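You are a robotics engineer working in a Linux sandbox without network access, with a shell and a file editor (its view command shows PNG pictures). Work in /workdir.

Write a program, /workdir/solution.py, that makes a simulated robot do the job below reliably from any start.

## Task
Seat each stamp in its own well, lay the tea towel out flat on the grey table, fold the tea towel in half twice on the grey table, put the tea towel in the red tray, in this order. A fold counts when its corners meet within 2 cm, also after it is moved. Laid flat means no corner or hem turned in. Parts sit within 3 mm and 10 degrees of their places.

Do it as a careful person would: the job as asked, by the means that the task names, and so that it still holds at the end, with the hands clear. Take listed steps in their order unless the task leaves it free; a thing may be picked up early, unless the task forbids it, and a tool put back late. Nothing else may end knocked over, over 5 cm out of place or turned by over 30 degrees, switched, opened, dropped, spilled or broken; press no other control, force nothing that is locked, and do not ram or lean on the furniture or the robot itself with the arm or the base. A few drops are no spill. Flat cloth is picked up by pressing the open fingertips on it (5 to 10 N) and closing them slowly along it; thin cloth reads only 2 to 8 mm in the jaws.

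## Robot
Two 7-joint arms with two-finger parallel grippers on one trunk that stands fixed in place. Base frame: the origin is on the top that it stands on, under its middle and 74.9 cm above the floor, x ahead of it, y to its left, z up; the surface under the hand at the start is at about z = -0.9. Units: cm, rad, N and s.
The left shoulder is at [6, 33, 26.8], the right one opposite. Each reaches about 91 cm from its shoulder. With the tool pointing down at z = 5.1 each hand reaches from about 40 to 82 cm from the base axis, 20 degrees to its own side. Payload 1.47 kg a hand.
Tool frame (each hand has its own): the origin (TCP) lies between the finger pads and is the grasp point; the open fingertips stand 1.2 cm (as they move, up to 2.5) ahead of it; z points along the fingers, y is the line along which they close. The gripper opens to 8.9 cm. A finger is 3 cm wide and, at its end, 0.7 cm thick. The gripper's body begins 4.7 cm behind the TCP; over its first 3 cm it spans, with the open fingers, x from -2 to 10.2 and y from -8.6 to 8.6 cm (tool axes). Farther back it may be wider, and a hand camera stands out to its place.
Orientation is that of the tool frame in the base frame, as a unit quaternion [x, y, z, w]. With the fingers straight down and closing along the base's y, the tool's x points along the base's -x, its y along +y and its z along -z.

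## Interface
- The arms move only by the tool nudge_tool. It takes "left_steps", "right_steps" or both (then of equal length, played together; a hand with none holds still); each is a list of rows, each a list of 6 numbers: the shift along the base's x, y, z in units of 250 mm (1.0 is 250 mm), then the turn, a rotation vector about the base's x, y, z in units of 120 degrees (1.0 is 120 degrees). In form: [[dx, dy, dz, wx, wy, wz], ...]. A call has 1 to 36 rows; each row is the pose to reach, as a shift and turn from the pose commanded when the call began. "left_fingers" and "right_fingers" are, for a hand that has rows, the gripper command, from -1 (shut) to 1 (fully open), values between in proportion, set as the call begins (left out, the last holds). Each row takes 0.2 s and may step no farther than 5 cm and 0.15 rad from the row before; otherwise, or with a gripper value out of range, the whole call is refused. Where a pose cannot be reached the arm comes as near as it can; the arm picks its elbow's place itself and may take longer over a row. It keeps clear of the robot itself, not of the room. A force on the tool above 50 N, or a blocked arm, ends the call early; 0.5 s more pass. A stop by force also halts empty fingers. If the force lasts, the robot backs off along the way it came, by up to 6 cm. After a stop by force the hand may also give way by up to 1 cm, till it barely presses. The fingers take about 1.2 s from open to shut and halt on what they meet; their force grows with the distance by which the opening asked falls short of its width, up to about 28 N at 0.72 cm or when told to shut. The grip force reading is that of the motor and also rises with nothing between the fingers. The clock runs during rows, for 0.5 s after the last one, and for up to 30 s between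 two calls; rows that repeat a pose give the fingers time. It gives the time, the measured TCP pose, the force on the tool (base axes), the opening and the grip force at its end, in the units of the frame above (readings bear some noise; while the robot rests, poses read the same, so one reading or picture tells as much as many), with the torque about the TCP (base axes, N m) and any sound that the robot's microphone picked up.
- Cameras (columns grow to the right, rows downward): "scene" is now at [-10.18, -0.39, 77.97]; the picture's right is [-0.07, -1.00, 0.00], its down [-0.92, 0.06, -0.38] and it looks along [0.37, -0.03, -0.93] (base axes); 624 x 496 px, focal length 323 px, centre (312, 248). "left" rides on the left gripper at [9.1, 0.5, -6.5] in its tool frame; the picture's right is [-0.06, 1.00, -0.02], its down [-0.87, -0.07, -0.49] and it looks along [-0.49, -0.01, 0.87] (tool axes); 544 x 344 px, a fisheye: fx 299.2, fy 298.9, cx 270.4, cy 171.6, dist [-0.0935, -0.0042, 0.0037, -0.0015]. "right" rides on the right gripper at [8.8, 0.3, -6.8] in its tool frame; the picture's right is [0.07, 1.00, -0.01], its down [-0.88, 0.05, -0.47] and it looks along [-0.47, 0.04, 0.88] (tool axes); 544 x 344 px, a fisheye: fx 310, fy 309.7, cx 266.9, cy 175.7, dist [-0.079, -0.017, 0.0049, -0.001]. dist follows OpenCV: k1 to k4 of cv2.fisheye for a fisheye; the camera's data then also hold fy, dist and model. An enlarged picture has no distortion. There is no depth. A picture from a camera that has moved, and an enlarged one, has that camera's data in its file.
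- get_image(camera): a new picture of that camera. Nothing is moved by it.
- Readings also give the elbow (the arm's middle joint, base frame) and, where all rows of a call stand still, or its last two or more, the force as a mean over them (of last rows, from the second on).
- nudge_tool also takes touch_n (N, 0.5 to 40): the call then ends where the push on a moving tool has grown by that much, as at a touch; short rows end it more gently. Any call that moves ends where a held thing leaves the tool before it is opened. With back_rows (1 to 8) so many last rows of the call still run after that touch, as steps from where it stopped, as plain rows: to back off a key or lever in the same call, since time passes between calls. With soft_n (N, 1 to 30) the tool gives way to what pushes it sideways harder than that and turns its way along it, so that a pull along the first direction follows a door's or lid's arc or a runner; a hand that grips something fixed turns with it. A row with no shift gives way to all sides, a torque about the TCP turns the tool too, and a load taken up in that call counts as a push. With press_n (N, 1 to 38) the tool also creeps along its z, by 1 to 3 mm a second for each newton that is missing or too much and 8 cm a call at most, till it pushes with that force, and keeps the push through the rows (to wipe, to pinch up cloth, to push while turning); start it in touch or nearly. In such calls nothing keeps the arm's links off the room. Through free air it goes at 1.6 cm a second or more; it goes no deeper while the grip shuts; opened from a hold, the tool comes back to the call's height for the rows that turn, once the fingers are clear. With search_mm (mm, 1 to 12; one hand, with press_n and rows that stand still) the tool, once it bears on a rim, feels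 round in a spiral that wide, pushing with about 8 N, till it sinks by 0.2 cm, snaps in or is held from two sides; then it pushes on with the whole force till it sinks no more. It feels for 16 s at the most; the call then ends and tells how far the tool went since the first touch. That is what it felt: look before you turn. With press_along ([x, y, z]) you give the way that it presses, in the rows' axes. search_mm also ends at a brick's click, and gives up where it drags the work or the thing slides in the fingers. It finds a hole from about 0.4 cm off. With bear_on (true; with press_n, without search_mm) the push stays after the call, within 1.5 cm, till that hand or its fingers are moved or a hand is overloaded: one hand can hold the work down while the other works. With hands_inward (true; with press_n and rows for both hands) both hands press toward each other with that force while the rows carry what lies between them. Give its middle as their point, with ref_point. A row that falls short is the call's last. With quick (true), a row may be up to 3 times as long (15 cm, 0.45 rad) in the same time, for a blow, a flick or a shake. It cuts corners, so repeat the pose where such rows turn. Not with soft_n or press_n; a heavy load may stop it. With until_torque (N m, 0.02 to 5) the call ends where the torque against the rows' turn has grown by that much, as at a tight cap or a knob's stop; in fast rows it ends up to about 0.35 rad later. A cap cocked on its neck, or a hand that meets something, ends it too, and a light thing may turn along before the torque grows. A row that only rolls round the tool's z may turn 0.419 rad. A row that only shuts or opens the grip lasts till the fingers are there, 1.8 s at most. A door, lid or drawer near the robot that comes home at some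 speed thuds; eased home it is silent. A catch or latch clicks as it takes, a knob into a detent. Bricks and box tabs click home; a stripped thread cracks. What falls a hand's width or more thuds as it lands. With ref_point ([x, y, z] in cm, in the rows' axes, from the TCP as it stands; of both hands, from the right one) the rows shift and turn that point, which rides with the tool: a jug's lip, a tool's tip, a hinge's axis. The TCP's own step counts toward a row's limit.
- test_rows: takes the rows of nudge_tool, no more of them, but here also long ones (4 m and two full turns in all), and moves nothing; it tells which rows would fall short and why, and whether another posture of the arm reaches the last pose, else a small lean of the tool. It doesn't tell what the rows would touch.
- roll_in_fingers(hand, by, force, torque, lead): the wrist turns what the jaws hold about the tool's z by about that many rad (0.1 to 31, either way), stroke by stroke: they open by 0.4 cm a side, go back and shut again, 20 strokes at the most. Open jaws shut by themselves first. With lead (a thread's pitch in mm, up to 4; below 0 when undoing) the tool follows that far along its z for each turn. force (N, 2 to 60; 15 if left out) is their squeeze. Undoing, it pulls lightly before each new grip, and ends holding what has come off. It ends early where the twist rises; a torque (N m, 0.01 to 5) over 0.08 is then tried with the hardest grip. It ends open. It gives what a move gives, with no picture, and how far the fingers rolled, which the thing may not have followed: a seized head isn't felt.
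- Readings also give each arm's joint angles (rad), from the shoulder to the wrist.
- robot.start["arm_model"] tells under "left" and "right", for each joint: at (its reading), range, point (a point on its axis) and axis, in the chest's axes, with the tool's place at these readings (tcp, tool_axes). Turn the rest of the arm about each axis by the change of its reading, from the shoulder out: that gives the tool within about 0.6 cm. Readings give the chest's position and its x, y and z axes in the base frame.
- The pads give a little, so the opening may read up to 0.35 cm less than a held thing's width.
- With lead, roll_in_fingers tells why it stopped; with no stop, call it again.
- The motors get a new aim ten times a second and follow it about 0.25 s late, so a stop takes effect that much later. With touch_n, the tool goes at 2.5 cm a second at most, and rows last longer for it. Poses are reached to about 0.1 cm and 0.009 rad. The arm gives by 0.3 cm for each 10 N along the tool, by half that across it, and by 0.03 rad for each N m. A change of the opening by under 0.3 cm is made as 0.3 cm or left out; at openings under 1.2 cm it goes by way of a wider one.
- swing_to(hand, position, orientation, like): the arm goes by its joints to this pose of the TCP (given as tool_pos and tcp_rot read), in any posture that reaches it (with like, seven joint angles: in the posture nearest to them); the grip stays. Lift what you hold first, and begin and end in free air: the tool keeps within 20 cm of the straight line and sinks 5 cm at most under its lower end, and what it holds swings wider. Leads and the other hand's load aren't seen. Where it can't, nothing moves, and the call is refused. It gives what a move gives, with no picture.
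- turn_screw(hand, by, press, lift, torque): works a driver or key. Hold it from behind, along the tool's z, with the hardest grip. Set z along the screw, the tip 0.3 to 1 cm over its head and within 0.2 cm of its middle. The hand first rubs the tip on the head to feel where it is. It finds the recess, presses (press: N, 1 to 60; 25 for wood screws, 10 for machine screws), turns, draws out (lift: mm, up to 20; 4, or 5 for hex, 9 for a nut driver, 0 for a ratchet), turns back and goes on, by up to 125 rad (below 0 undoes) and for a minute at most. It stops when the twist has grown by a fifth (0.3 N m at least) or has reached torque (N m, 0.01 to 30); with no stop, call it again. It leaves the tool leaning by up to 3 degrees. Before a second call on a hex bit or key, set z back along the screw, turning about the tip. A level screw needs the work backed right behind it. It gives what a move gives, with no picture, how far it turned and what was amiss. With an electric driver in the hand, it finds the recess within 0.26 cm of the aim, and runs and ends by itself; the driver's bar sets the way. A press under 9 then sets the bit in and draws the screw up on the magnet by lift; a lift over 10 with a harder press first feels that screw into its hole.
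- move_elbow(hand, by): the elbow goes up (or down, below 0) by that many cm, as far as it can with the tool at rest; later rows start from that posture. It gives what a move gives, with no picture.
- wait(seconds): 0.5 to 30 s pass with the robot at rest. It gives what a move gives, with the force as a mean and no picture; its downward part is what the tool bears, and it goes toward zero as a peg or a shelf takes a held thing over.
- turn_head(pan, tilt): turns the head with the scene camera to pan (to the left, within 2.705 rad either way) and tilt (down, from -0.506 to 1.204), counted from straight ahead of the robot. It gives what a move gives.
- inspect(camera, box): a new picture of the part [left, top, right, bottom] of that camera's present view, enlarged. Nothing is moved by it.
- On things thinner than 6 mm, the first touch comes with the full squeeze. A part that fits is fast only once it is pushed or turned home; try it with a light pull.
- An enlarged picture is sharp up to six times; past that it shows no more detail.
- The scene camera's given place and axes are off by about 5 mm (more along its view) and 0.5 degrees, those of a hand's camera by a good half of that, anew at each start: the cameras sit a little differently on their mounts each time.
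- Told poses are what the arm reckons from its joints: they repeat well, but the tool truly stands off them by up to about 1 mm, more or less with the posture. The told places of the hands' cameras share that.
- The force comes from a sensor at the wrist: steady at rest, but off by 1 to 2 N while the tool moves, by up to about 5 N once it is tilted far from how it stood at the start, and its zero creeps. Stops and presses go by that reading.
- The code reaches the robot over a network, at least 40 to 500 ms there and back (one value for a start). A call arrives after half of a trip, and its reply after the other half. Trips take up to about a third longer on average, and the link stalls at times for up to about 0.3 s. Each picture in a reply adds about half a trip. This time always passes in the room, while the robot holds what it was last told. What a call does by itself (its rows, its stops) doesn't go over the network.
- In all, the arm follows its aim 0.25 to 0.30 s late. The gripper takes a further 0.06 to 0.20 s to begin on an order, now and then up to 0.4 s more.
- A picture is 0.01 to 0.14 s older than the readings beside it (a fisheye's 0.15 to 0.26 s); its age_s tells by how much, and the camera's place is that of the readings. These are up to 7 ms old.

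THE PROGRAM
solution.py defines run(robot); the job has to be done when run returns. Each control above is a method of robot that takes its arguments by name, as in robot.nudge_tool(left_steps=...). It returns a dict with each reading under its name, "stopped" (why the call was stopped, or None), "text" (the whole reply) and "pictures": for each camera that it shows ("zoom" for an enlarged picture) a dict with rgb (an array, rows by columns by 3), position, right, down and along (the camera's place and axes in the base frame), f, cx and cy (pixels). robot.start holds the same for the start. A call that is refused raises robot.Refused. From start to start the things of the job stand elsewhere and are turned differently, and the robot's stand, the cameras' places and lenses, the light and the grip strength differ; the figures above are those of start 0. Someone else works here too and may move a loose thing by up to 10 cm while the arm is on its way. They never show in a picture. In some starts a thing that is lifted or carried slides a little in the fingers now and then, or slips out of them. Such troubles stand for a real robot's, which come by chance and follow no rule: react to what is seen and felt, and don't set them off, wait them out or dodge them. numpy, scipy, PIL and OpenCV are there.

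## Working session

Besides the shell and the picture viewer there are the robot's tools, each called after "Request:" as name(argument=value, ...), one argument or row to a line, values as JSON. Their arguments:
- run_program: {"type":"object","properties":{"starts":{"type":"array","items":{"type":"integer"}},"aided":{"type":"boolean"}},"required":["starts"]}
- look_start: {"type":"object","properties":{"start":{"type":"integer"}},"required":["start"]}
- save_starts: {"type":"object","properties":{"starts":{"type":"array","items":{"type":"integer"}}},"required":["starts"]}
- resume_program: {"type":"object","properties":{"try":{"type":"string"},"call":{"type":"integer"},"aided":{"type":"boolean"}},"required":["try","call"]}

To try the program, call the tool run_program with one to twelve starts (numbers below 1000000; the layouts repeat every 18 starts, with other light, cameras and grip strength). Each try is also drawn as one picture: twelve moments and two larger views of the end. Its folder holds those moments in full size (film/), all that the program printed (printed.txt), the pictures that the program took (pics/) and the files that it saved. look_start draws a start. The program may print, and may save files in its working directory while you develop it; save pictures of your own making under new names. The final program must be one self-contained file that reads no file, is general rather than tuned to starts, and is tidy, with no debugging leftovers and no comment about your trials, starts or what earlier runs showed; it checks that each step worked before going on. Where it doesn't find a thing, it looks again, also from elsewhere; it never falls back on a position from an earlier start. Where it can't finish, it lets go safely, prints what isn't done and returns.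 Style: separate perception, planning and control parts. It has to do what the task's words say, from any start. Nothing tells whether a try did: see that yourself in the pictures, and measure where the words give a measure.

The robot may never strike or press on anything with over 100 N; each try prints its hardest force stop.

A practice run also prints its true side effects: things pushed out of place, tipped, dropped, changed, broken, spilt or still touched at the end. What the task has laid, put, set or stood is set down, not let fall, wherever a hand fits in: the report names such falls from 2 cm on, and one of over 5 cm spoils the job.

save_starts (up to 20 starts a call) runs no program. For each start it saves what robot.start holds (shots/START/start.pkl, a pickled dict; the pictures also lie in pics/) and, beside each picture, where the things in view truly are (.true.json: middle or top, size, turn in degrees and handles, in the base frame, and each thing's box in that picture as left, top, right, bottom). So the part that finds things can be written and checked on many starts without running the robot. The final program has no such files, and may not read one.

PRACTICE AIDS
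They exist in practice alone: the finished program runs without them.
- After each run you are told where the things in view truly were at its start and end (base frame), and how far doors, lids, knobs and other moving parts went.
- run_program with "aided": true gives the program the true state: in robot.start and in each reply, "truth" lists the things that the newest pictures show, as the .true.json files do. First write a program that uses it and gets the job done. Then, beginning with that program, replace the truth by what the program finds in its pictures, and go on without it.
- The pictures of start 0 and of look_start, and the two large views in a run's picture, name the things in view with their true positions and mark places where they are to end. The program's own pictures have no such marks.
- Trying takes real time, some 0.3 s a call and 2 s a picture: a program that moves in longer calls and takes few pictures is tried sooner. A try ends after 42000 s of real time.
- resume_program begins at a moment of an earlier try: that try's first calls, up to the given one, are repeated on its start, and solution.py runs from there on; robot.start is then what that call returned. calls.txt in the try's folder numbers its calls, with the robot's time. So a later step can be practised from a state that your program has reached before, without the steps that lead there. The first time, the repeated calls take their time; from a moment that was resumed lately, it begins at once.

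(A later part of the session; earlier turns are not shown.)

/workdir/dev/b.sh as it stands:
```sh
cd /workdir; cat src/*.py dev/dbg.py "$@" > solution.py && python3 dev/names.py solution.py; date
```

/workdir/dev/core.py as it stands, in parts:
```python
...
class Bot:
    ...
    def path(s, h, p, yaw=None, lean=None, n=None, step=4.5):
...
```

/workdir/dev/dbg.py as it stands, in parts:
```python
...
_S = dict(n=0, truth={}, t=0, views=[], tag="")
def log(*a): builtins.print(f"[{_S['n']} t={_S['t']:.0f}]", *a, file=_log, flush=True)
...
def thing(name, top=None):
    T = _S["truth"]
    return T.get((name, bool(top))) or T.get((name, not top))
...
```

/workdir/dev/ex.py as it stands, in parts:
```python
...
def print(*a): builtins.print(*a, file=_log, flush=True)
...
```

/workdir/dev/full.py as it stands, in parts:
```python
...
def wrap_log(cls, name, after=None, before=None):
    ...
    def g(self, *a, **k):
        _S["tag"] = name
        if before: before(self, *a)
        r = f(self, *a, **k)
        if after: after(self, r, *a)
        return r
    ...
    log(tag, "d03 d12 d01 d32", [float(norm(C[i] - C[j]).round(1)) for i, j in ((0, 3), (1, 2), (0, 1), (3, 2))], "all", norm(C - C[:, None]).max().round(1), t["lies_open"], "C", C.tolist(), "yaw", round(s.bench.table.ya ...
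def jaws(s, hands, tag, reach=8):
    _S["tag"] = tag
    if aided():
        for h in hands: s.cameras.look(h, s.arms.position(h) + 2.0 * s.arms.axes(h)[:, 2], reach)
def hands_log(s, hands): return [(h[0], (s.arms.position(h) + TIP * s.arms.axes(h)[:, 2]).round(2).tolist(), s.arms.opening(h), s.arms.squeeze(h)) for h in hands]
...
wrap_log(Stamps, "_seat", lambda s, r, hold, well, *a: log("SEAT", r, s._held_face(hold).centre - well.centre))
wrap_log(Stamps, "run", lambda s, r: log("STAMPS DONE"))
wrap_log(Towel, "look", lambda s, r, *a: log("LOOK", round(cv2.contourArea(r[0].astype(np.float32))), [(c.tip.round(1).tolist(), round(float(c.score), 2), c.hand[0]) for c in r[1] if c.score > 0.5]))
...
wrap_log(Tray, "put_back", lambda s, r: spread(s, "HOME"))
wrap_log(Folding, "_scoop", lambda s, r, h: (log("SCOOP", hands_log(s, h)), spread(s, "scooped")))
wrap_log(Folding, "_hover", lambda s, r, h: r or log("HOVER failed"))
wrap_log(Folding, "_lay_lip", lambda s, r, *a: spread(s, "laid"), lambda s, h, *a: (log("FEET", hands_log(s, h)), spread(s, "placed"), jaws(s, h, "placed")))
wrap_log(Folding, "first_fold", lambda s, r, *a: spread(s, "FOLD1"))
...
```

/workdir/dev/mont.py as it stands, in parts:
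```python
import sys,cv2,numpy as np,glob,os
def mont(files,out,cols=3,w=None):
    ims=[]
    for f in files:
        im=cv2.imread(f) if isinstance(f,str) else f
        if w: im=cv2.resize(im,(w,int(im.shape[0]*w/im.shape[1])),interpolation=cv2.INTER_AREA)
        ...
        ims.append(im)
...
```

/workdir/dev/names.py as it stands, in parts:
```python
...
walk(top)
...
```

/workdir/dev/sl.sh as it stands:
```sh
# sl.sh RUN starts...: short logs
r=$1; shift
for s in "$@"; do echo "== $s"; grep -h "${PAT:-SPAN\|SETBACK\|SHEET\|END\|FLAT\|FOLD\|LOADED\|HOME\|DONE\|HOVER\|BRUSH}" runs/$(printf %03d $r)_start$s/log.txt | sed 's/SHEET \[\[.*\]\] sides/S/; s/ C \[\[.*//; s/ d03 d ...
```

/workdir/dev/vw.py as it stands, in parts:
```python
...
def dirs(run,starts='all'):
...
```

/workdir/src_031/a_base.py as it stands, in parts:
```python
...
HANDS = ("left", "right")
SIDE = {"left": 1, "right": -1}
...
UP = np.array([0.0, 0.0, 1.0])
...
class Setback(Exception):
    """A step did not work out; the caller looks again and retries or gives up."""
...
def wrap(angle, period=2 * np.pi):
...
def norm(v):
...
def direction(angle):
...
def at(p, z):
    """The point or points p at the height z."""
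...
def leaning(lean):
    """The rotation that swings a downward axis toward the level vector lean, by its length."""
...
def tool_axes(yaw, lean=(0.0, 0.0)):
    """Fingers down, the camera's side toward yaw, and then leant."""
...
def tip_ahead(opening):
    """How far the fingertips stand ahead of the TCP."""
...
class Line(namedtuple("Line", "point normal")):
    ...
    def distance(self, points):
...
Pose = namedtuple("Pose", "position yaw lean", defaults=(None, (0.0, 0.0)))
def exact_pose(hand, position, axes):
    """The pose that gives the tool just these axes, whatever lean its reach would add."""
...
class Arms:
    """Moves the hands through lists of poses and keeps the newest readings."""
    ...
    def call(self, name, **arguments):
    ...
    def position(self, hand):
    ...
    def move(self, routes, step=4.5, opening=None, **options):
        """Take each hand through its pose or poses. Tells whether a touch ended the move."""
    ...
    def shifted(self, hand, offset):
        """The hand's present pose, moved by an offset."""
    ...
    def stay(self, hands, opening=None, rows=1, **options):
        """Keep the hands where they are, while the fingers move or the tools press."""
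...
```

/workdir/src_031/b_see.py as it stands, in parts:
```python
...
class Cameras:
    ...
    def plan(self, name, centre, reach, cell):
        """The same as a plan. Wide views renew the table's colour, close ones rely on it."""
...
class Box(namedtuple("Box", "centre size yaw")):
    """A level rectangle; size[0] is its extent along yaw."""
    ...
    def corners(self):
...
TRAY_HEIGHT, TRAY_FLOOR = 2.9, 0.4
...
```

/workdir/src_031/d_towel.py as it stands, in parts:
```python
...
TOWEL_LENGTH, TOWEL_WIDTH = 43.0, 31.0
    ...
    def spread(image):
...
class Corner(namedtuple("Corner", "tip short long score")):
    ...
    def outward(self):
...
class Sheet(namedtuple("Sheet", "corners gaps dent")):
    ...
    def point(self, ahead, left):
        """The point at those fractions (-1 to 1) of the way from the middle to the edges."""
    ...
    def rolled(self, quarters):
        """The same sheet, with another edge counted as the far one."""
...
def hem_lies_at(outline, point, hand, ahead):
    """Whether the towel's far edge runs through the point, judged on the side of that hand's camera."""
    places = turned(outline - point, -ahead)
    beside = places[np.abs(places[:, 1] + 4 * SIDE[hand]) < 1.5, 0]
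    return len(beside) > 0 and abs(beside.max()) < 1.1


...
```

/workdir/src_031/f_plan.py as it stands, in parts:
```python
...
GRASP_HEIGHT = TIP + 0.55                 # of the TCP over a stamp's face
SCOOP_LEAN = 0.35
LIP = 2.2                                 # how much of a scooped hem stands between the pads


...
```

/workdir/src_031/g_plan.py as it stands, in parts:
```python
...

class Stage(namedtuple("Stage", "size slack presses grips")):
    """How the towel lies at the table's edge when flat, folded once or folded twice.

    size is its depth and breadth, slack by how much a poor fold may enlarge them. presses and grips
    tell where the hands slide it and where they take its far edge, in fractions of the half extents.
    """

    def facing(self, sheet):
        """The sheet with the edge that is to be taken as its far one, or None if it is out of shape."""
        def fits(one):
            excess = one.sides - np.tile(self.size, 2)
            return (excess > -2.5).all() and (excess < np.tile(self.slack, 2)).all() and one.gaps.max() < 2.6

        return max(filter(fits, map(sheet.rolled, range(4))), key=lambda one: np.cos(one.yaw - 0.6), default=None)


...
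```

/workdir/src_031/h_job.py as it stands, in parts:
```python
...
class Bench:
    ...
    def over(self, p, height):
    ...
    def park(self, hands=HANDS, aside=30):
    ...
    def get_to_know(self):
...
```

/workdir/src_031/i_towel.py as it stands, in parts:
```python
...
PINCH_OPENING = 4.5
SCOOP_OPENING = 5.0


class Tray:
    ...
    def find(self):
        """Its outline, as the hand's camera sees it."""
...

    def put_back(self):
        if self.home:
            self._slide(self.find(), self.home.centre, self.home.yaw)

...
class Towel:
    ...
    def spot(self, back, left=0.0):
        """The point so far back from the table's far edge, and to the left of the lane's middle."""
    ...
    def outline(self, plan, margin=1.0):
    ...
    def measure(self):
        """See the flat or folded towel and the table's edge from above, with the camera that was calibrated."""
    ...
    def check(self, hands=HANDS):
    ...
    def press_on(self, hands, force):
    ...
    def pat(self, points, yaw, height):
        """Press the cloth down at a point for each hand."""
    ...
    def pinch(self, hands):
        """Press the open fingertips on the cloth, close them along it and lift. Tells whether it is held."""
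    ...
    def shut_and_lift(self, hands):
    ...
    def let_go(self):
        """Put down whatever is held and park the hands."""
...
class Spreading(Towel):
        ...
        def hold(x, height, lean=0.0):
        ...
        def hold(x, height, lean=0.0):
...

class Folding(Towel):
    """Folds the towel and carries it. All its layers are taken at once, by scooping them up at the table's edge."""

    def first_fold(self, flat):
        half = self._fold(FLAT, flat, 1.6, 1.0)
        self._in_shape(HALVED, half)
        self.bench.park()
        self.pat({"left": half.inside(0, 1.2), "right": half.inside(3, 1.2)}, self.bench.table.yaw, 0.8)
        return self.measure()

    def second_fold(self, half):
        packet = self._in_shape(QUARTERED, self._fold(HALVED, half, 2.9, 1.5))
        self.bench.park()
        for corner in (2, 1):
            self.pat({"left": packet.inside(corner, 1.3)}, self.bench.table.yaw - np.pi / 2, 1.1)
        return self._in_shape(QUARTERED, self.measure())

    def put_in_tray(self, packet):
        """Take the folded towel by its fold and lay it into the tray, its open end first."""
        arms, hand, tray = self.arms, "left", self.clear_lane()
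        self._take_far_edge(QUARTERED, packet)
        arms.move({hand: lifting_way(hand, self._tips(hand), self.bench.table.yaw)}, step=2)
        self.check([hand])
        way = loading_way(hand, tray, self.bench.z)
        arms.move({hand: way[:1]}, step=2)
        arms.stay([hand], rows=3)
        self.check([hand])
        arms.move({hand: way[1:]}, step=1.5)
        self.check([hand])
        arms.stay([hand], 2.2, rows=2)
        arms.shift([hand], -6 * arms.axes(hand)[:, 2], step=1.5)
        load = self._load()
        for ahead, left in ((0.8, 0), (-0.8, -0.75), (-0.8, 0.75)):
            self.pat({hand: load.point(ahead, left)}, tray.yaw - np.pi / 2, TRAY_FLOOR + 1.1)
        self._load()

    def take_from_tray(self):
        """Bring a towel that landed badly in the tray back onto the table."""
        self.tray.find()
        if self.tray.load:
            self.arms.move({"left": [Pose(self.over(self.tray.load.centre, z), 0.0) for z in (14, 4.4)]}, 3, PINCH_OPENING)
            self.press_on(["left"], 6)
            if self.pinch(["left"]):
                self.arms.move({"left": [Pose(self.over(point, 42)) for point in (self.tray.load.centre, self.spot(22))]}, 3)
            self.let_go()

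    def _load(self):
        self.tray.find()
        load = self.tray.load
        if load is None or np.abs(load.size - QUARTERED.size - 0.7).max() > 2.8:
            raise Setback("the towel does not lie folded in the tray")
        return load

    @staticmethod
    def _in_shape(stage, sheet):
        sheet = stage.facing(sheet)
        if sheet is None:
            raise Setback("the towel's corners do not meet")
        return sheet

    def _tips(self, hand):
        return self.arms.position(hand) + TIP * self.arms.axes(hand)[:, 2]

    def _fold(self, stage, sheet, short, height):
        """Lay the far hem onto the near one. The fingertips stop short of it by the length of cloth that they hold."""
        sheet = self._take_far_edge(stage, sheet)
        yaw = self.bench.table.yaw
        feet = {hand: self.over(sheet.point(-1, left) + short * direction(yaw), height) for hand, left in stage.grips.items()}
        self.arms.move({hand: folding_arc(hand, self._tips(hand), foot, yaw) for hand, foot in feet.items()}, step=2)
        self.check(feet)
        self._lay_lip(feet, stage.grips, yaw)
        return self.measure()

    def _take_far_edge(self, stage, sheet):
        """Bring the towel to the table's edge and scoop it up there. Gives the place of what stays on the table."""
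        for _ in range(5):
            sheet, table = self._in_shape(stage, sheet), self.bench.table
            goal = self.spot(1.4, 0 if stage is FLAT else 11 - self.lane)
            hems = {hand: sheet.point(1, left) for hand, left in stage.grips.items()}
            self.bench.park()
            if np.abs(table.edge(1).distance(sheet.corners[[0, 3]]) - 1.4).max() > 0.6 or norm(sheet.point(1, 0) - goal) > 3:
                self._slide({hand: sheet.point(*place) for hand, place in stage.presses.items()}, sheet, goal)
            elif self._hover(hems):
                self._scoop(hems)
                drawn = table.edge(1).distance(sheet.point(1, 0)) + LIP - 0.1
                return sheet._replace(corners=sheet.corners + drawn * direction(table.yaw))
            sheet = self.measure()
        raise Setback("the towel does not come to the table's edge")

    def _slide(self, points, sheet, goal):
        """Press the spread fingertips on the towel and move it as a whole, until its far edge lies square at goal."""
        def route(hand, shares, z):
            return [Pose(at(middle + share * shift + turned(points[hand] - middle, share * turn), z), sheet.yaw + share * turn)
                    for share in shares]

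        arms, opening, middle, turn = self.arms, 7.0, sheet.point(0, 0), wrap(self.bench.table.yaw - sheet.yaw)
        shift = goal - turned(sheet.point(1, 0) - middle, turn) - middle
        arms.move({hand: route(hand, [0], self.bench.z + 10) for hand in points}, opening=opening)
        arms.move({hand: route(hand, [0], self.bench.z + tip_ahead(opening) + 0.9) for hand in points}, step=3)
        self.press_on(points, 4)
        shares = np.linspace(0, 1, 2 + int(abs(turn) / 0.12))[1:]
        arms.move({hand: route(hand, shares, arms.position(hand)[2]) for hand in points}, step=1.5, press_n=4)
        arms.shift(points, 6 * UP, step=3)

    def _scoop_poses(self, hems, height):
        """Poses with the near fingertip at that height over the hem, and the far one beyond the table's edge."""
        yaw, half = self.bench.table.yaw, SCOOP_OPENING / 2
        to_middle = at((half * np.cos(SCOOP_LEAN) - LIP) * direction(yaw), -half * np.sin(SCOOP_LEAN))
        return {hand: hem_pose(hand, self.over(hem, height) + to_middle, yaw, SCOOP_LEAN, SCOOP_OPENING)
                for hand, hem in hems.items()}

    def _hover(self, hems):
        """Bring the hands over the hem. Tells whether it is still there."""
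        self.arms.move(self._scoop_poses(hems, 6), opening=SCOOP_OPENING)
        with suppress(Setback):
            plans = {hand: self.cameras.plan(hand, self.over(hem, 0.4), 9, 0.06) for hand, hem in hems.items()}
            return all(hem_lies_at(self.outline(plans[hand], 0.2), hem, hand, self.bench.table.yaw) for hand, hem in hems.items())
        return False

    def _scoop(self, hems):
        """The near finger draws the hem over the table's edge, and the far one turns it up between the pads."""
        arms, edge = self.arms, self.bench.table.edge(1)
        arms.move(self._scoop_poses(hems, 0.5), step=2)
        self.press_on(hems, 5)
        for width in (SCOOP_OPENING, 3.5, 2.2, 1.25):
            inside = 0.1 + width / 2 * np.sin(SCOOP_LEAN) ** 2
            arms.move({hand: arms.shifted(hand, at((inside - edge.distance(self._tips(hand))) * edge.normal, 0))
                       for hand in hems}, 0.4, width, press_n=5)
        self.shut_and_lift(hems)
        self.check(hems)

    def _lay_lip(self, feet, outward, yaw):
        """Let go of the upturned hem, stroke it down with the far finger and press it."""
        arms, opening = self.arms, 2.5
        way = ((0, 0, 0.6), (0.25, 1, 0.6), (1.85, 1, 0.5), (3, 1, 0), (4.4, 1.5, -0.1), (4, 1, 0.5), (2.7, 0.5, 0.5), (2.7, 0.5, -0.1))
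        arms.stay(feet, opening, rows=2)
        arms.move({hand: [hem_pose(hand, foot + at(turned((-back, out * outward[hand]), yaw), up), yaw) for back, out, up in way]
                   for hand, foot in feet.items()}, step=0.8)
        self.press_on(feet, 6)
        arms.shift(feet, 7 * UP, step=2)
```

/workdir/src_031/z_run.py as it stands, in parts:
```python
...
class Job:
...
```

```bash
cd /workdir && python3 - <<'E'
import re
p='src/f_plan.py'; s=open(p).read()
s=s.replace('''SCOOP_LEAN = 0.35
LIP = 2.2                                 # how much of a scooped hem stands between the pads
''','')
open(p,'w').write(s)

p='src/g_plan.py'; s=open(p).read()
s=s[:s.index('class Stage(')]+'''class Scoop(namedtuple("Scoop", "lean lip splay")):
    """How the fingers take a hem at the table's edge.

    The hand leans outward, so that its far finger reaches under the hem, and lip cm of cloth come to
    stand between the pads. Hands that are close together stand back to back and splay apart.
    """

    @property
    def opening(self):
        return (self.lip + 2.5) / np.cos(self.lean)

    def pose(self, hand, tips, ahead, lean=0.0, opening=0.0):
        """The fingers close along the heading ahead, on either side of tips; leant, the far one reaches lower."""
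        inward = ahead - SIDE[hand] * np.pi / 2
        axes = leaning(-lean * direction(ahead)) @ tool_axes(inward + np.pi * (self.splay > 0), self.splay * direction(inward))
        return exact_pose(hand, tips - tip_ahead(opening) * axes[:, 2], axes)

    def astride(self, hand, hem, ahead):
        """The pose with the near fingertip on the cloth behind that point of the hem."""
        half = self.opening / 2
        to_middle = at((half * np.cos(self.lean) - self.lip) * direction(ahead), -half * np.sin(self.lean))
        return self.pose(hand, hem + to_middle, ahead, self.lean, self.opening)

    def folding_arc(self, hand, start, goal, ahead):
        """The way of the held hem over the fold; lower than a half circle, so that it never tugs."""
        poses = []
        for angle in np.linspace(0, np.pi, 13)[1:]:
            tips = start + (goal - start) * (1 - np.cos(angle)) / 2 + 0.36 * norm(goal - start) * np.sin(angle) * UP
            poses.append(self.pose(hand, tips, ahead, self.lean * max(0.0, 1 - angle)))
        return poses

    def way(self, hand, origin, ahead, stops):
        """Poses for stops that each tell how far ahead of origin, how far above it, and the lean."""
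        return [self.pose(hand, origin + at(forward * direction(ahead), up), ahead, lean) for forward, up, lean in stops]


class Stage(namedtuple("Stage", "size slack presses grips scoop")):
    """How the towel lies at the table's edge when flat, folded once or folded twice.

    size is its depth and breadth, slack by how much a poor fold may enlarge them. presses and grips
    tell where the hands slide it and where they take its far edge, in fractions of the half extents.
    """

    def facing(self, sheet, ahead=0.6):
        """The sheet with the edge that is to be taken as its far one, or None if it is out of shape."""
        def fits(one):
            excess = one.sides - np.tile(self.size, 2)
            return (excess > -2.5).all() and (excess < np.tile(self.slack, 2)).all() and one.gaps.max() < 2.6

        return max(filter(fits, map(sheet.rolled, range(4))), key=lambda one: np.cos(one.yaw - ahead), default=None)


FLAT = Stage((TOWEL_WIDTH, TOWEL_LENGTH), (3, 3), {"left": (0.85, 0.76), "right": (0.85, -0.76)},
             {"left": 0.93, "right": -0.93}, Scoop(0.35, 2.2, 0.0))
HALVED = Stage((TOWEL_LENGTH, TOWEL_WIDTH / 2), (2.6, 1.5), {"left": (0.78, 0), "right": (-0.78, 0)},
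               {"left": 0.8, "right": -0.8}, Scoop(0.38, 2.4, 0.12))
QUARTERED = Stage((TOWEL_LENGTH / 2, TOWEL_WIDTH / 2), (1.9, 2.4), {"left": (0.1, 0)},
                  {"left": 0.78, "right": -0.78}, Scoop(0.4, 3.3, 0.12))

PEELING = ((-1, 5, 0.35), (-4, 11, 0.3), (-9, 16, 0.25), (-14, 20, 0.2), (-16, 25, 0.2))
LAYING = ((-18, 25, 0.3), (-18, 21, 0.3), (-16, 18, 0.3), (-10, 14, 0.3), (-5, 9, 0.3), (-1.5, 4, 0.25), (0, 1.6, 0.25))


'''
open(p,'w').write(s)

p='src/i_towel.py'; s=open(p).read()
s=s.replace("SCOOP_OPENING = 5.0\n","")
s=s.replace('''    def put_back(self):''','''    def present(self):
        """Slide it to where both hands reach into it."""
        return self._slide(self.find(), np.array([41.0, 24.0]), self.bench.table.yaw)

    def put_back(self):''')
s=s[:s.index('class Folding(')]+'''class Folding(Towel):
    """Folds the towel and carries it. All its layers are taken at once, by scooping them up at the table's edge."""

    def first_fold(self, flat):
        half = self._fold(FLAT, flat, 1.6, 1.0)
        self._in_shape(HALVED, half)
        self.bench.park()
        self.pat({"left": half.inside(0, 1.2), "right": half.inside(3, 1.2)}, self.bench.table.yaw, 0.8)
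        return self.measure()

    def second_fold(self, half):
        packet = self._in_shape(QUARTERED, self._fold(HALVED, half, 2.4, 1.5))
        self.bench.park()
        for corner in (0, 3):
            self.pat({"left": packet.inside(corner, 1.3)}, self.bench.table.yaw, 1.3)
        return self._in_shape(QUARTERED, self.measure())

    def put_in_tray(self, packet):
        """Turn the folded towel round, take it by its open end and lay it into the tray."""
        arms, scoop, grips = self.arms, QUARTERED.scoop, QUARTERED.grips
        self.bench.park()
        self._slide(QUARTERED, packet.rolled(2))
        tray = self.tray.present()
        self._take_far_edge(QUARTERED, self.measure())
        span = norm(self._tips("left") - self._tips("right"))
        arms.move({hand: scoop.way(hand, self._tips(hand), self.bench.table.yaw, PEELING) for hand in HANDS}, step=2)
        feet = {hand: self.over(tray.centre + turned((8.3, SIDE[hand] * span / 2), tray.yaw), TRAY_FLOOR) for hand in HANDS}
        for stops in (LAYING[:1], LAYING[1:]):
            arms.move({hand: scoop.way(hand, feet[hand], tray.yaw, stops) for hand in HANDS}, step=1.5)
            arms.stay(HANDS, rows=3)
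            self.check()
        self._lay_lip(scoop, tray.yaw, -1)
        self._load()

    def take_from_tray(self):
        """Bring a towel that landed badly in the tray back onto the table."""
        self.tray.find()
        if self.tray.load:
            self.arms.move({"left": [Pose(self.over(self.tray.load.centre, z), 0.0) for z in (14, 4.4)]}, 3, PINCH_OPENING)
            self.press_on(["left"], 6)
            if self.pinch(["left"]):
                self.arms.move({"left": [Pose(self.over(point, 42)) for point in (self.tray.load.centre, self.spot(22))]}, 3)
            self.let_go()

    def _load(self):
        self.tray.find()
        load = self.tray.load
        if load is None or np.abs(load.size - QUARTERED.size - 0.7).max() > 2.8:
            raise Setback("the towel does not lie folded in the tray")
        return load

    @staticmethod
    def _in_shape(stage, sheet):
        sheet = stage.facing(sheet)
        if sheet is None:
            raise Setback("the towel's corners do not meet")
        return sheet

    def _tips(self, hand):
        return self.arms.position(hand) + tip_ahead(self.arms.opening(hand)) * self.arms.axes(hand)[:, 2]

    def _goal(self, stage):
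        """Where the middle of the towel's far edge has to lie."""
        return self.spot(1.4, 0 if stage is FLAT else -self.lane)

    def _fold(self, stage, sheet, short, height):
        """Lay the far hem onto the near one. The fingertips stop short of it by the length of cloth that they hold."""
        sheet = self._take_far_edge(stage, sheet)
        yaw = self.bench.table.yaw
        feet = {hand: self.over(sheet.point(-1, left) + short * direction(yaw), height) for hand, left in stage.grips.items()}
        self.arms.move({hand: stage.scoop.folding_arc(hand, self._tips(hand), feet[hand], yaw) for hand in HANDS}, step=2)
        self.check()
        self._lay_lip(stage.scoop, yaw, 1)
        return self.measure()

    def _take_far_edge(self, stage, sheet):
        """Bring the towel to the table's edge and scoop it up there. Gives the place of what stays on the table."""
        for _ in range(5):
            sheet, table = self._in_shape(stage, sheet), self.bench.table
            hems = {hand: sheet.point(1, left) for hand, left in stage.grips.items()}
            self.bench.park()
            if np.abs(table.edge(1).distance(sheet.corners[[0, 3]]) - 1.4).max() > 0.6 or norm(sheet.point(1, 0) - self._goal(stage)) > 3:
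                self._slide(stage, sheet)
            elif self._hover(stage.scoop, hems):
                self._scoop(stage.scoop, hems)
                drawn = table.edge(1).distance(sheet.point(1, 0)) + stage.scoop.lip - 0.1
                return sheet._replace(corners=sheet.corners + drawn * direction(table.yaw))
            sheet = self.measure()
        raise Setback("the towel does not come to the table's edge")

    def _slide(self, stage, sheet):
        """Press the spread fingertips on the towel and move it as a whole, until its far edge lies along the table's."""
        def route(hand, shares, z):
            return [Pose(at(middle + share * shift + turned(points[hand] - middle, share * turn), z), sheet.yaw + share * turn)
                    for share in shares]

        arms, opening, middle = self.arms, 7.0, sheet.point(0, 0)
        points = {hand: sheet.point(*place) for hand, place in stage.presses.items()}
        turn = wrap(self.bench.table.yaw - sheet.yaw - 0.8) + 0.8
        shift = self._goal(stage) - turned(sheet.point(1, 0) - middle, turn) - middle
        arms.move({hand: route(hand, [0], self.bench.z + 10) for hand in points}, opening=opening)
        arms.move({hand: route(hand, [0], self.bench.z + tip_ahead(opening) + 0.9) for hand in points}, step=3)
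        self.press_on(points, 4)
        shares = np.linspace(0, 1, 2 + int(abs(turn) / 0.12))[1:]
        arms.move({hand: route(hand, shares, arms.position(hand)[2]) for hand in points}, step=1.5, press_n=4)
        arms.shift(points, 6 * UP, step=3)

    def _hover(self, scoop, hems):
        """Bring the hands over the hem. Tells whether it is still there."""
        yaw = self.bench.table.yaw
        self.arms.move({hand: scoop.astride(hand, self.over(hem, 6), yaw) for hand, hem in hems.items()}, opening=scoop.opening)
        with suppress(Setback):
            plans = {hand: self.cameras.plan(hand, self.over(hem, 0.4), 9, 0.06) for hand, hem in hems.items()}
            return all(hem_lies_at(self.outline(plans[hand], 0.2), hem, hand, yaw) for hand, hem in hems.items())
        return False

    def _scoop(self, scoop, hems):
        """The near finger draws the hem over the table's edge, and the far one turns it up between the pads."""
        arms, table, edge = self.arms, self.bench.table, self.bench.table.edge(1)
        arms.move({hand: scoop.astride(hand, self.over(hem, 0.9), table.yaw) for hand, hem in hems.items()}, step=2)
        self.press_on(HANDS, 5)
        for width in (scoop.opening, 3.5, 2.2, 1.25):
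            inside = 0.1 + width / 2 * np.sin(scoop.lean) ** 2
            arms.move({hand: arms.shifted(hand, at((inside - edge.distance(self._tips(hand))) * edge.normal, 0))
                       for hand in HANDS}, 0.4, width, press_n=5)
        self.shut_and_lift(HANDS)
        self.check()

    def _lay_lip(self, scoop, yaw, inward):
        """Let go of the upturned hem and lay it flat: one finger pins the cloth while the other strokes outward.

        inward is 1 if the towel lies ahead of the fingers, and -1 if it lies behind them.
        """
        def poses(forward, up, opening):
            return {hand: scoop.pose(hand, feet[hand] + at(turned((inward * forward, 0.6 * SIDE[hand]), yaw), up),
                                     yaw, 0.06 * inward, opening) for hand in HANDS}

        arms, feet = self.arms, {hand: self._tips(hand) for hand in HANDS}
        arms.stay(HANDS, 2.0, rows=2)
        arms.move({hand: arms.shifted(hand, -3.5 * arms.axes(hand)[:, 2]) for hand in HANDS}, step=1)
        arms.move(poses(3.0, 3.5, 0), 2, 1.25)
        arms.move(poses(3.0, 0.0, 0), 1)
        self.press_on(HANDS, 4)
        feet = {hand: at(feet[hand], self._tips(hand)[2]) for hand in HANDS}
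        for opening in (3.0, 4.5, 6.0):
            arms.move(poses(3.6 - opening / 2, 0.03 * (opening - 1.25), opening), 0.4, opening, press_n=4)
        arms.shift(HANDS, 7 * UP, step=2)
'''
open(p,'w').write(s)

p='src/d_towel.py'; s=open(p).read()
s=s.replace('''    """Whether the towel's far edge runs through the point, judged on the side of that hand's camera."""''','''    """Whether the towel's far edge runs through the point at which that hand is to take it."""''')
s=s.replace("np.abs(places[:, 1] + 4 * SIDE[hand]) < 1.5","np.abs(places[:, 1] + 1.5 * SIDE[hand]) < 1.5")
open(p,'w').write(s)

p='dev/full.py'; s=open(p).read()
s=s.replace('''wrap_log(Folding, "_scoop", lambda s, r, h: (log("SCOOP", hands_log(s, h)), spread(s, "scooped")))
wrap_log(Folding, "_hover", lambda s, r, h: r or log("HOVER failed"))
wrap_log(Folding, "_lay_lip", lambda s, r, *a: spread(s, "laid"), lambda s, h, *a: (log("FEET", hands_log(s, h)), spread(s, "placed"), jaws(s, h, "placed")))''',
'''wrap_log(Folding, "_scoop", lambda s, r, *a: (log("SCOOP", hands_log(s, HANDS)), spread(s, "scooped"), _S.get("pics") and jaws(s, HANDS, "scooped")), lambda s, *a: spread(s, "before"))
wrap_log(Folding, "_hover", lambda s, r, *a: r or log("HOVER failed"))
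wrap_log(Folding, "_lay_lip", lambda s, r, *a: (spread(s, "laid"), _S.get("pics") and jaws(s, HANDS, "laid", 8, 9)), lambda s, *a: (log("FEET", hands_log(s, HANDS)), spread(s, "placed"), jaws(s, HANDS, "placed")))''')
s=s.replace('def jaws(s, hands, tag, reach=8):','def jaws(s, hands, tag, reach=8, ahead=2.0):').replace("+ 2.0 * s.arms.axes(h)[:, 2], reach)","+ ahead * s.arms.axes(h)[:, 2], reach)")
s=s.replace('''wrap_log(Stamps, "run", lambda s, r: log("STAMPS DONE"))''','''def save_state(b):
    with open("state.pkl", "wb") as f: pickle.dump((tuple(b.table), tuple(b.board), b.z, b.cameras.errors, b.cameras.greys), f)
wrap_log(Stamps, "run", lambda s, r: log("STAMPS DONE"))
wrap_log(Stamps, "_measure_holder", lambda s, r: save_state(s.bench))''')
open(p,'w').write(s)
E
cat > dev/e21.py <<'E'
# resumed from a flat towel
def run(robot):
    _S["pics"] = True
    try:
        j = Job(robot); b = j.bench
        if STATE:
            t, bo, b.z, b.cameras.errors, b.cameras.greys = pickle.loads(STATE); b.table, b.board = Box(*t), Box(*bo); b.arms.wall = b.table.edge(-1)
        else: b.get_to_know(); save_state(b)
        f = Folding(b, j.tray); sheet = f.measure()
        for step in (f.first_fold, f.second_fold, f.put_in_tray)[FIRST:]:
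            if step == f.put_in_tray: sheet = QUARTERED.facing(sheet)
            sheet = step(sheet)
        log("END")
    except Exception as e: log("END", repr(e), traceback.format_exc()[-700:] if not isinstance(e, Setback) else "")
E
cat > dev/st.py <<'E'
"""st.py RUNDIR|- FIRST -> dev/state.py"""
import sys
open('dev/state.py','w').write(f"STATE = {open(sys.argv[1]+'/state.pkl','rb').read() if sys.argv[1]!='-' else None!r}\nFIRST = {sys.argv[2]}\n")
E
cat > dev/rel.py <<'E'
"""rel.py RUN starts|all [stages e.g. 123] [first stage]: true corners relative to the fingertips (s, p) and to each other (b, l), table frame"""
import sys,re,glob,numpy as np
sys.path.insert(0,'dev')
from vw import dirs
def turned(v,a): c,s=np.cos(a),np.sin(a); return np.array([v[0]*c-v[1]*s,v[0]*s+v[1]*c,v[2]])
f=lambda v:'(%.1f %.1f %.1f)'%tuple(v)
stages=sys.argv[3] if len(sys.argv)>3 else '123'
for D in dirs(sys.argv[1],sys.argv[2]):
    st=int(sys.argv[4]) if len(sys.argv)>4 else 0;out='';s=re.findall(r'start(\d+)',D)[0]
    for l in open(D+'/log.txt'):
        tag=l.split('] ')[1].split()[0] if '] ' in l else ''
        if tag=='FLAT': st=0
        if tag in('SCOOP','FEET'):
            H=eval(l.split(tag)[1]); st+=tag=='SCOOP'
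        if tag in('scooped','placed','laid') and str(min(st,3)) in stages and ' C ' in l:
            C=np.array(eval(l.split(' C ')[1].split(' yaw')[0])); yaw=float(l.split(' yaw ')[1].split()[0])
            if tag=='scooped':
                dist=np.linalg.norm(C[:,None]-np.array([h[1] for h in H]),axis=-1)
                held=sorted([(i,dist[i].argmin()) for i in range(4) if dist[i].min()<9],key=lambda a:(a[1],-C[a[0],2])); rest=[i for i in range(4) if i not in dict(held)]
                out+=f'\ns{s} #{st} '+' '.join(str(h[2]) for h in H)
            if tag!='laid': out+=f' {tag[0]} '+''.join(f(turned(C[i]-H[h][1],-yaw)) for i,h in held)
            elif st==1: out+=' l '+''.join(f(turned(C[i]-C[min(rest,key=lambda j:np.linalg.norm(C[j]-C[i]))],-yaw)) for i,h in held)
            else: out+=' l '+''.join(f(turned(C[i]-C[C[:,2].argmin()],-yaw)) for i in np.argsort(-C[:,2])[:3])+' all %.1f'%np.linalg.norm(C-C[:,None],axis=-1).max()
    print(out.strip())
E
python3 dev/st.py - 0; sh dev/b.sh dev/full.py dev/state.py dev/e21.py; grep -h "TABLE" runs/031_start{2,3,5,6,7,13}/log.txt | cut -c1-150
```

```text
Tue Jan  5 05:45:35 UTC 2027
[15 t=21] TABLE -0.37 Box(centre=array([21.71,  0.14]), size=array([ 79.  , 128.98]), yaw=np.float64(0.10600000000000037))
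[14 t=19] TABLE -0.26 Box(centre=array([17.83, -1.29]), size=array([ 79.  , 132.86]), yaw=np.float64(0.030000000000000304))
[14 t=20] TABLE -0.95 Box(centre=array([18.15, -2.17]), size=array([ 79.  , 136.17]), yaw=np.float64(0.012000000000000288))
[14 t=23] TABLE -0.56 Box(centre=array([21.24,  0.14]), size=array([ 79.  , 129.93]), yaw=np.float64(-0.04399999999999976))
[14 t=22] TABLE -0.76 Box(centre=array([19.84, -0.56]), size=array([ 79.  , 132.11]), yaw=np.float64(0.04800000000000032))
[14 t=22] TABLE -0.72 Box(centre=array([22.05, -1.18]), size=array([ 79.  , 132.97]), yaw=np.float64(-0.07799999999999979))
```

Request:
resume_program(
  try="031_start2",
  call=302,
  aided=true,
)

```text
start 2: the program ran to its end; ended at 815 s after 252 calls; force stops 0; side effects: gift tray was pushed out of place; picture: runs/033_start2/film.png
truly, at the start (base frame, cm): yellow star stamp middle [49.7, -34.0, 2.2], turned 21.0 degrees; green triangle stamp middle [58.6, -19.7, 1.9], turned 123.0 degrees; red round stamp middle [49.4, -40.4, 2.2], turned -21.0 degrees; blue square stamp middle [57.6, -31.6, 2.2], turned -57.0 degrees; teal hexagon stamp middle [51.3, -19.8, 1.9], turned -162.0 degrees; pink heart stamp middle [59.4, -39.6, 2.2], turned 71.0 degrees; tea towel middle [39.2, 2.0, 1.4], its own corners [[27.4, -6.5, -0.3], [43.1, -2.3, -0.3], [45.6, 11.1, -0.3], [32.5, 9.3, -0.1]], 27% lying open; grey table top [21.4, 0.0, -0.4], turned -84.0 degrees; red tray top [35.9, 33.0, 0.0], turned -75.0 degrees; wooden stamp holder middle [37.9, -35.3, 0.9], turned 105.0 degrees; grey project board middle [44.7, -33.5, 0.1], turned 105.0 degrees; red tray middle [35.9, 33.0, 1.0], turned 105.0 degrees
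truly, at the end (base frame, cm): yellow star stamp middle [36.5, -41.1, 2.8], turned 33.0 degrees; green triangle stamp middle [34.7, -36.1, 2.8], turned 104.0 degrees; red round stamp middle [33.8, -30.8, 2.8], turned -23.0 degrees; blue square stamp middle [41.9, -39.9, 2.8], turned -75.0 degrees; teal hexagon stamp middle [40.5, -34.6, 2.8], turned -135.0 degrees; pink heart stamp middle [39.2, -29.3, 2.8], turned 105.0 degrees; tea towel middle [41.4, 24.3, 0.6], its own corners [[51.3, 16.4, 1.1], [52.2, 20.2, 0.2], [51.6, 17.3, 0.4], [52.5, 17.9, 0.1]], 26% lying open; grey table top [21.4, 0.0, -0.4], turned -84.0 degrees; red tray top [41.0, 24.2, 0.0], turned -83.0 degrees; grey project board middle [44.7, -33.5, 0.1], turned 105.0 degrees; wooden stamp holder middle [37.9, -35.3, 0.9], turned 105.0 degrees; red tray middle [41.0, 24.2, 1.0], turned 97.0 degrees
```

```bash
cd /workdir; python3 dev/rel.py 33 all; PAT="SETBACK\|SHEET\|END\|FOLD\|LOADED\|HOVER\|SHORT\|STOP\|TRAY" sh dev/sl.sh 33 2; python3 dev/vw.py 33 all "scooped|placed|laid" 6 260
```

```text
s2 #1 0.2 0.2 s (0.6 1.3 1.6)(0.5 -1.0 1.4) p (-0.0 1.3 1.7)(0.0 -1.1 1.4) l (2.0 1.0 0.8)(-1.6 0.5 0.4)
s2 #2 0.25 0.25 s (0.8 0.6 2.0)(0.3 2.3 0.7) p (-0.0 0.7 2.1)(0.0 2.3 0.7) l (-0.3 0.6 0.9)(-0.8 -2.2 0.1)(0.0 0.0 0.0) all 3.0
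s2 #3 0.39 0.36 s (0.5 -2.1 1.4)(0.2 0.8 0.4)(0.3 -0.3 0.4)(0.2 -1.4 0.2) p (0.4 -2.0 1.5)(0.2 0.8 0.4)(0.2 -0.4 0.5)(0.1 -1.4 0.3) l (-1.4 -1.4 1.0)(-1.0 -0.5 0.3)(-0.0 2.3 0.1) all 4.0
== 2
[17] S [30.2 43.3 31.5 43.0] skew -0.5 gaps [0.5 0.1 0.2 0.7] dent 0.8
[28] S [30.6 43.0 31.4 42.9] skew -0.3 gaps [0.6 0.0 0.2 0.6] dent 0.8
[46] SHORT left [59.0 27.7 3.6] None at [58.8 27.8 3.0] -1.4 shift shut_and_lift
[46] SHORT right [ 63.5 -11.7 3.6] None at [ 63.3 -11.8 3.0] 1.6 shift shut_and_lift
[77] S [15.1 43.0 16.3 44.0] skew 0.5 gaps [0.6 0.6 0.0 0.3] dent 0.9
[88] S [15.2 43.3 16.3 43.1] skew 0.6 gaps [0.4 0.8 0.2 0.0] dent 0.5
[89] FOLD1 [2.3, 1.9, 42.4, 42.3] all 43.0 0.5
[102] S [43.1 16.3 43.0 15.5] skew -0.4 gaps [1.1 0.2 0.1 0.5] dent 0.3
[118] SHORT left [61.3 8.5 3.9] None at [61.1 8.7 3.1] 1.7 shift shut_and_lift
[150] S [22.7 16.7 21.6 15.8] skew 0.1 gaps [0.8 1.2 0.8 0.3] dent 0.4
[165] S [22.5 16.7 21.5 15.5] skew 0.3 gaps [0.7 1.2 0.8 0.2] dent 0.4
[166] FOLD2 [2.3, 2.4, 3.1, 2.0] all 3.1 0.2
[181] TRAY [40. 45.5] [29.0 22.6 ] 6.2 None
[193] TRAY [40.8 24.1] [29.0 22.6 ] 6.7 None
[197] S [21.6 15.5 22.6 16.6] skew 0.7 gaps [1.3 0.2 0.8 1.1] dent 0.4
[214] SHORT left [61.4 9.0 3.7 ] None at [61.3 9.2 2.9] 1.7 shift shut_and_lift
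[214] SHORT right [63.0 -4.2 3.8] None at [62.9 -4.2 3.1] -1.4 shift shut_and_lift
[246] LOADED [2.2, 3.0, 4.0, 1.1] all 4.0 0.2
[252] TRAY [40.9 24.0] [29.0 22.6] 6.8 (array([0.3, 0.1]), array([22.5, 16.5]))
[252] END
18
```

View /workdir/out/m.png

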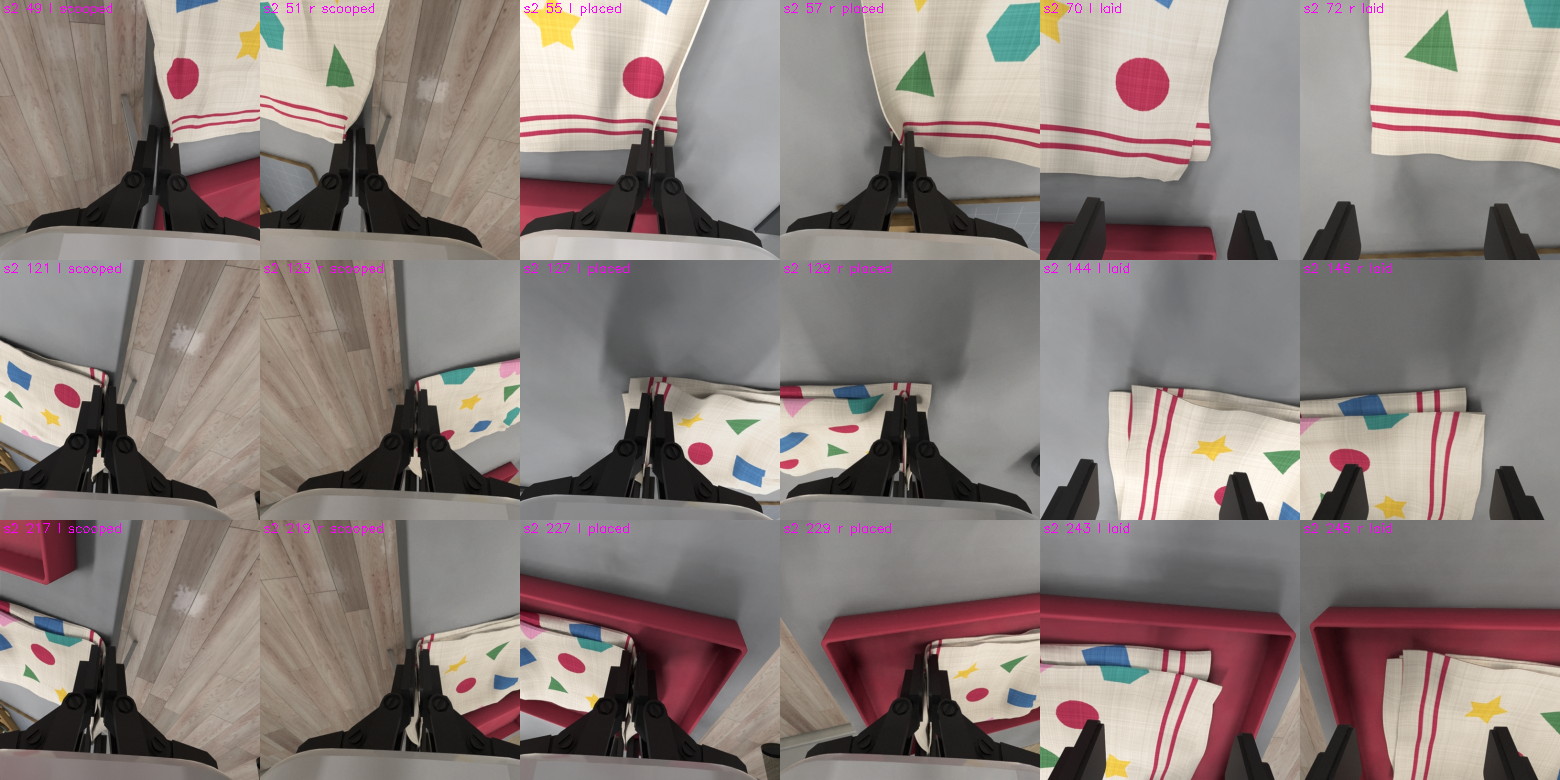

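```bash
cd /workdir; cat dev/mv.py; python3 - <<'E'
import pickle,numpy as np
from scipy.spatial.transform import Rotation as R
np.set_printoptions(precision=2,suppress=True,linewidth=200)
f=open('runs/033_start2/moves.pkl','rb')
while 1:
    try: m=pickle.load(f)
    except EOFError: break
    if 52<=m['n']<=68 and m['name']=='nudge_tool':
        a=m['after']; o=[]
        for h in('left','right'):
            M=R.from_quat(a[h+'_tcp_rot']).as_matrix(); w=a[h+'_grip_width']
            o+=[np.array(a[h+'_tool_pos'])+np.interp(w,(3,4,6,8.9),(2.55,2.48,2.15,1.29))*M[:,2],round(M[0,2],3),w,np.array(a[h+'_wrist_force']).round(1),a[h+'_ft_torque'][1]]
        print(m['n'],*o)
E
grep -h "placed\|laid\|before\|scooped" runs/033_start2/log.txt | head -4 | sed 's/.*\] \([a-z]*\) d03.* C /\1 /'
```

```text
"""mv.py RUNDIR from to : readings after each move"""
import sys,pickle,numpy as np
f=open('runs/'+sys.argv[1]+'/moves.pkl','rb')
while True:
    try: m=pickle.load(f)
    except EOFError: break
    if int(sys.argv[2])<=m['n']<=int(sys.argv[3]):
        a=m['after'];k=m['args'];hs=[h for h in('left','right') if h+'_steps' in k]
        print(m['n'],m['name'],round(a['t'],1),{x:(len(v) if 'steps' in x else round(v,2) if isinstance(v,float) else v) for x,v in k.items()},[(a[h+'_tool_pos'],a[h+'_wrist_force'],a[h+'_grip_width']) for h in hs],a['stopped'] or '')
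52 [31.39 25.36  0.74] 0.001 0.2 [ 0.  -0.1  1.8] 0.01 [ 35.06 -14.43   0.67] 0.001 0.2 [0.1 0.  2.5] 0.09
58 [31.42 25.39  0.59] 0.003 1.99 [-0.1  0.1  0.3] -0.03 [ 35.07 -14.45   0.61] -0.001 1.99 [0.4 0.1 0.7] 0.07
59 [31.37 25.39  4.14] 0.001 1.99 [0.1 0.  0. ] -0.02 [ 35.12 -14.48   4.18] 0.001 1.99 [0.4 0.2 0.4] 0.08
60 [34.28 26.29  4.21] -0.059 1.01 [-0.2 -0.1  0.3] -0.05 [ 38.07 -14.69   4.1 ] -0.059 1.2 [0.3 0.1 0.5] 0.06
61 [34.29 26.29  0.74] -0.059 1.01 [0.  0.2 0.3] -0.02 [ 38.14 -14.72   0.69] -0.06 1.2 [0.5 0.2 0.6] 0.08
62 [34.23 26.27  0.13] -0.059 1.01 [0.2 0.  0.4] -0.01 [ 38.06 -14.74   0.09] -0.057 1.2 [ 0.5 -0.1  0.7] 0.08
63 [34.31 26.26 -0.13] -0.058 1.01 [-0.6  1.   5.6] -0.04 [ 38.08 -14.72  -0.1 ] -0.058 1.15 [ 0.1 -0.5  3.4] 0.1
64 [33.52 26.16 -0.08] -0.062 3.0 [0.4 0.3 2.7] -0.1 [ 37.32 -14.74  -0.08] -0.06 3.0 [ 1.3 -0.5  4.1] 0.0
65 [32.67 26.12 -0.01] -0.056 4.51 [0.8 0.4 3. ] -0.11 [ 36.38 -14.98  -0.  ] -0.057 4.51 [1.3 0.5 3.2] 0.03
66 [31.91 26.    0.07] -0.059 6.05 [0.8 0.3 2.8] -0.1 [ 35.74 -14.94   0.08] -0.058 6.05 [1.3 0.4 2.7] 0.04
67 [31.91 26.01  6.99] -0.068 6.05 [-0.1  0.1  0.1] -0.04 [ 35.7  -14.99   6.99] -0.061 5.99 [ 0.4 -0.2  0.3] 0.07
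before [[25.6, 25.6, -0.3], [29.9, -16.3, -0.2], [60.7, -13.2, -0.2], [56.2, 29.1, -0.3]] yaw 0.114 z -0.38
scooped [[29.5, 26.3, -0.3], [33.8, -15.8, -0.2], [63.1, -12.9, 2.0], [58.4, 29.1, 2.3]] yaw 0.114 z -0.38
placed [[29.2, 26.3, -0.3], [34.1, -15.8, -0.2], [35.2, -15.5, 2.1], [31.2, 26.6, 2.4]] yaw 0.114 z -0.38
laid [[29.0, 26.4, -0.3], [33.6, -15.1, -0.2], [32.0, -14.8, 0.2], [30.9, 27.6, 0.5]] yaw 0.114 z -0.38
```

```bash
cd /workdir && cat > dev/trace.py <<'E'
_n0 = Arms._nudge
def _n1(self, steps, opening, options):
    r = _n0(self, steps, opening, options)
    if _S.get("trace"):
        s = _S["trace"]
        jaws(s, HANDS, "trace", 7, float(self.position("left")[2] - s.bench.z - 0.5))
        self.call("get_image", camera="scene")
        log("  T", opening, [s._tips(h).round(1).tolist() for h in steps], thing("tea towel")["own_corners"])
    return r
Arms._nudge = _n1
wrap_log(Folding, "_lay_lip", lambda s, *a: _S.update(trace=None), lambda s, *a: _S.update(trace=s))
def _stop(*a): raise Setback("enough")
Folding.second_fold = _stop
E
python3 dev/st.py - 0; sh dev/b.sh dev/full.py dev/state.py dev/e21.py dev/trace.py; head -3 runs/033_start2/calls.txt; tail -1 runs/033_start2/calls.txt
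```

```text
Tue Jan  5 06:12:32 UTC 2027
1 0.1 s get_image
2 0.2 s get_image
3 0.4 s get_image
554 814.6 s inspect
```

Request:
resume_program(
  try="031_start2",
  call=302,
  aided=true,
)

```text
start 2: the program ran to its end; ended at 601 s after 138 calls; force stops 0; side effects: gift tray was pushed out of place; picture: runs/034_start2/film.png
truly, at the start (base frame, cm): yellow star stamp middle [49.7, -34.0, 2.2], turned 21.0 degrees; green triangle stamp middle [58.6, -19.7, 1.9], turned 123.0 degrees; red round stamp middle [49.4, -40.4, 2.2], turned -21.0 degrees; blue square stamp middle [57.6, -31.6, 2.2], turned -57.0 degrees; teal hexagon stamp middle [51.3, -19.8, 1.9], turned -162.0 degrees; pink heart stamp middle [59.4, -39.6, 2.2], turned 71.0 degrees; tea towel middle [39.2, 2.0, 1.4], its own corners [[27.4, -6.5, -0.3], [43.1, -2.3, -0.3], [45.6, 11.1, -0.3], [32.5, 9.3, -0.1]], 27% lying open; grey table top [21.4, 0.0, -0.4], turned -84.0 degrees; red tray top [35.9, 33.0, 0.0], turned -75.0 degrees; wooden stamp holder middle [37.9, -35.3, 0.9], turned 105.0 degrees; grey project board middle [44.7, -33.5, 0.1], turned 105.0 degrees; red tray middle [35.9, 33.0, 1.0], turned 105.0 degrees
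truly, at the end (base frame, cm): yellow star stamp middle [36.5, -41.1, 2.8], turned 33.0 degrees; green triangle stamp middle [34.7, -36.1, 2.8], turned 104.0 degrees; red round stamp middle [33.8, -30.8, 2.8], turned -23.0 degrees; blue square stamp middle [41.9, -39.9, 2.8], turned -75.0 degrees; teal hexagon stamp middle [40.5, -34.6, 2.8], turned -135.0 degrees; pink heart stamp middle [39.2, -29.3, 2.8], turned 105.0 degrees; tea towel middle [38.9, 6.8, 0.0], its own corners [[29.4, 26.6, -0.3], [34.2, -15.4, -0.2], [32.1, -14.8, 0.3], [31.0, 27.7, 0.7]], 51% lying open; grey table top [21.4, 0.0, -0.4], turned -84.0 degrees; red tray top [40.0, 45.6, 0.0], turned -84.0 degrees; red tray middle [40.0, 45.6, 1.0], turned 96.0 degrees
```

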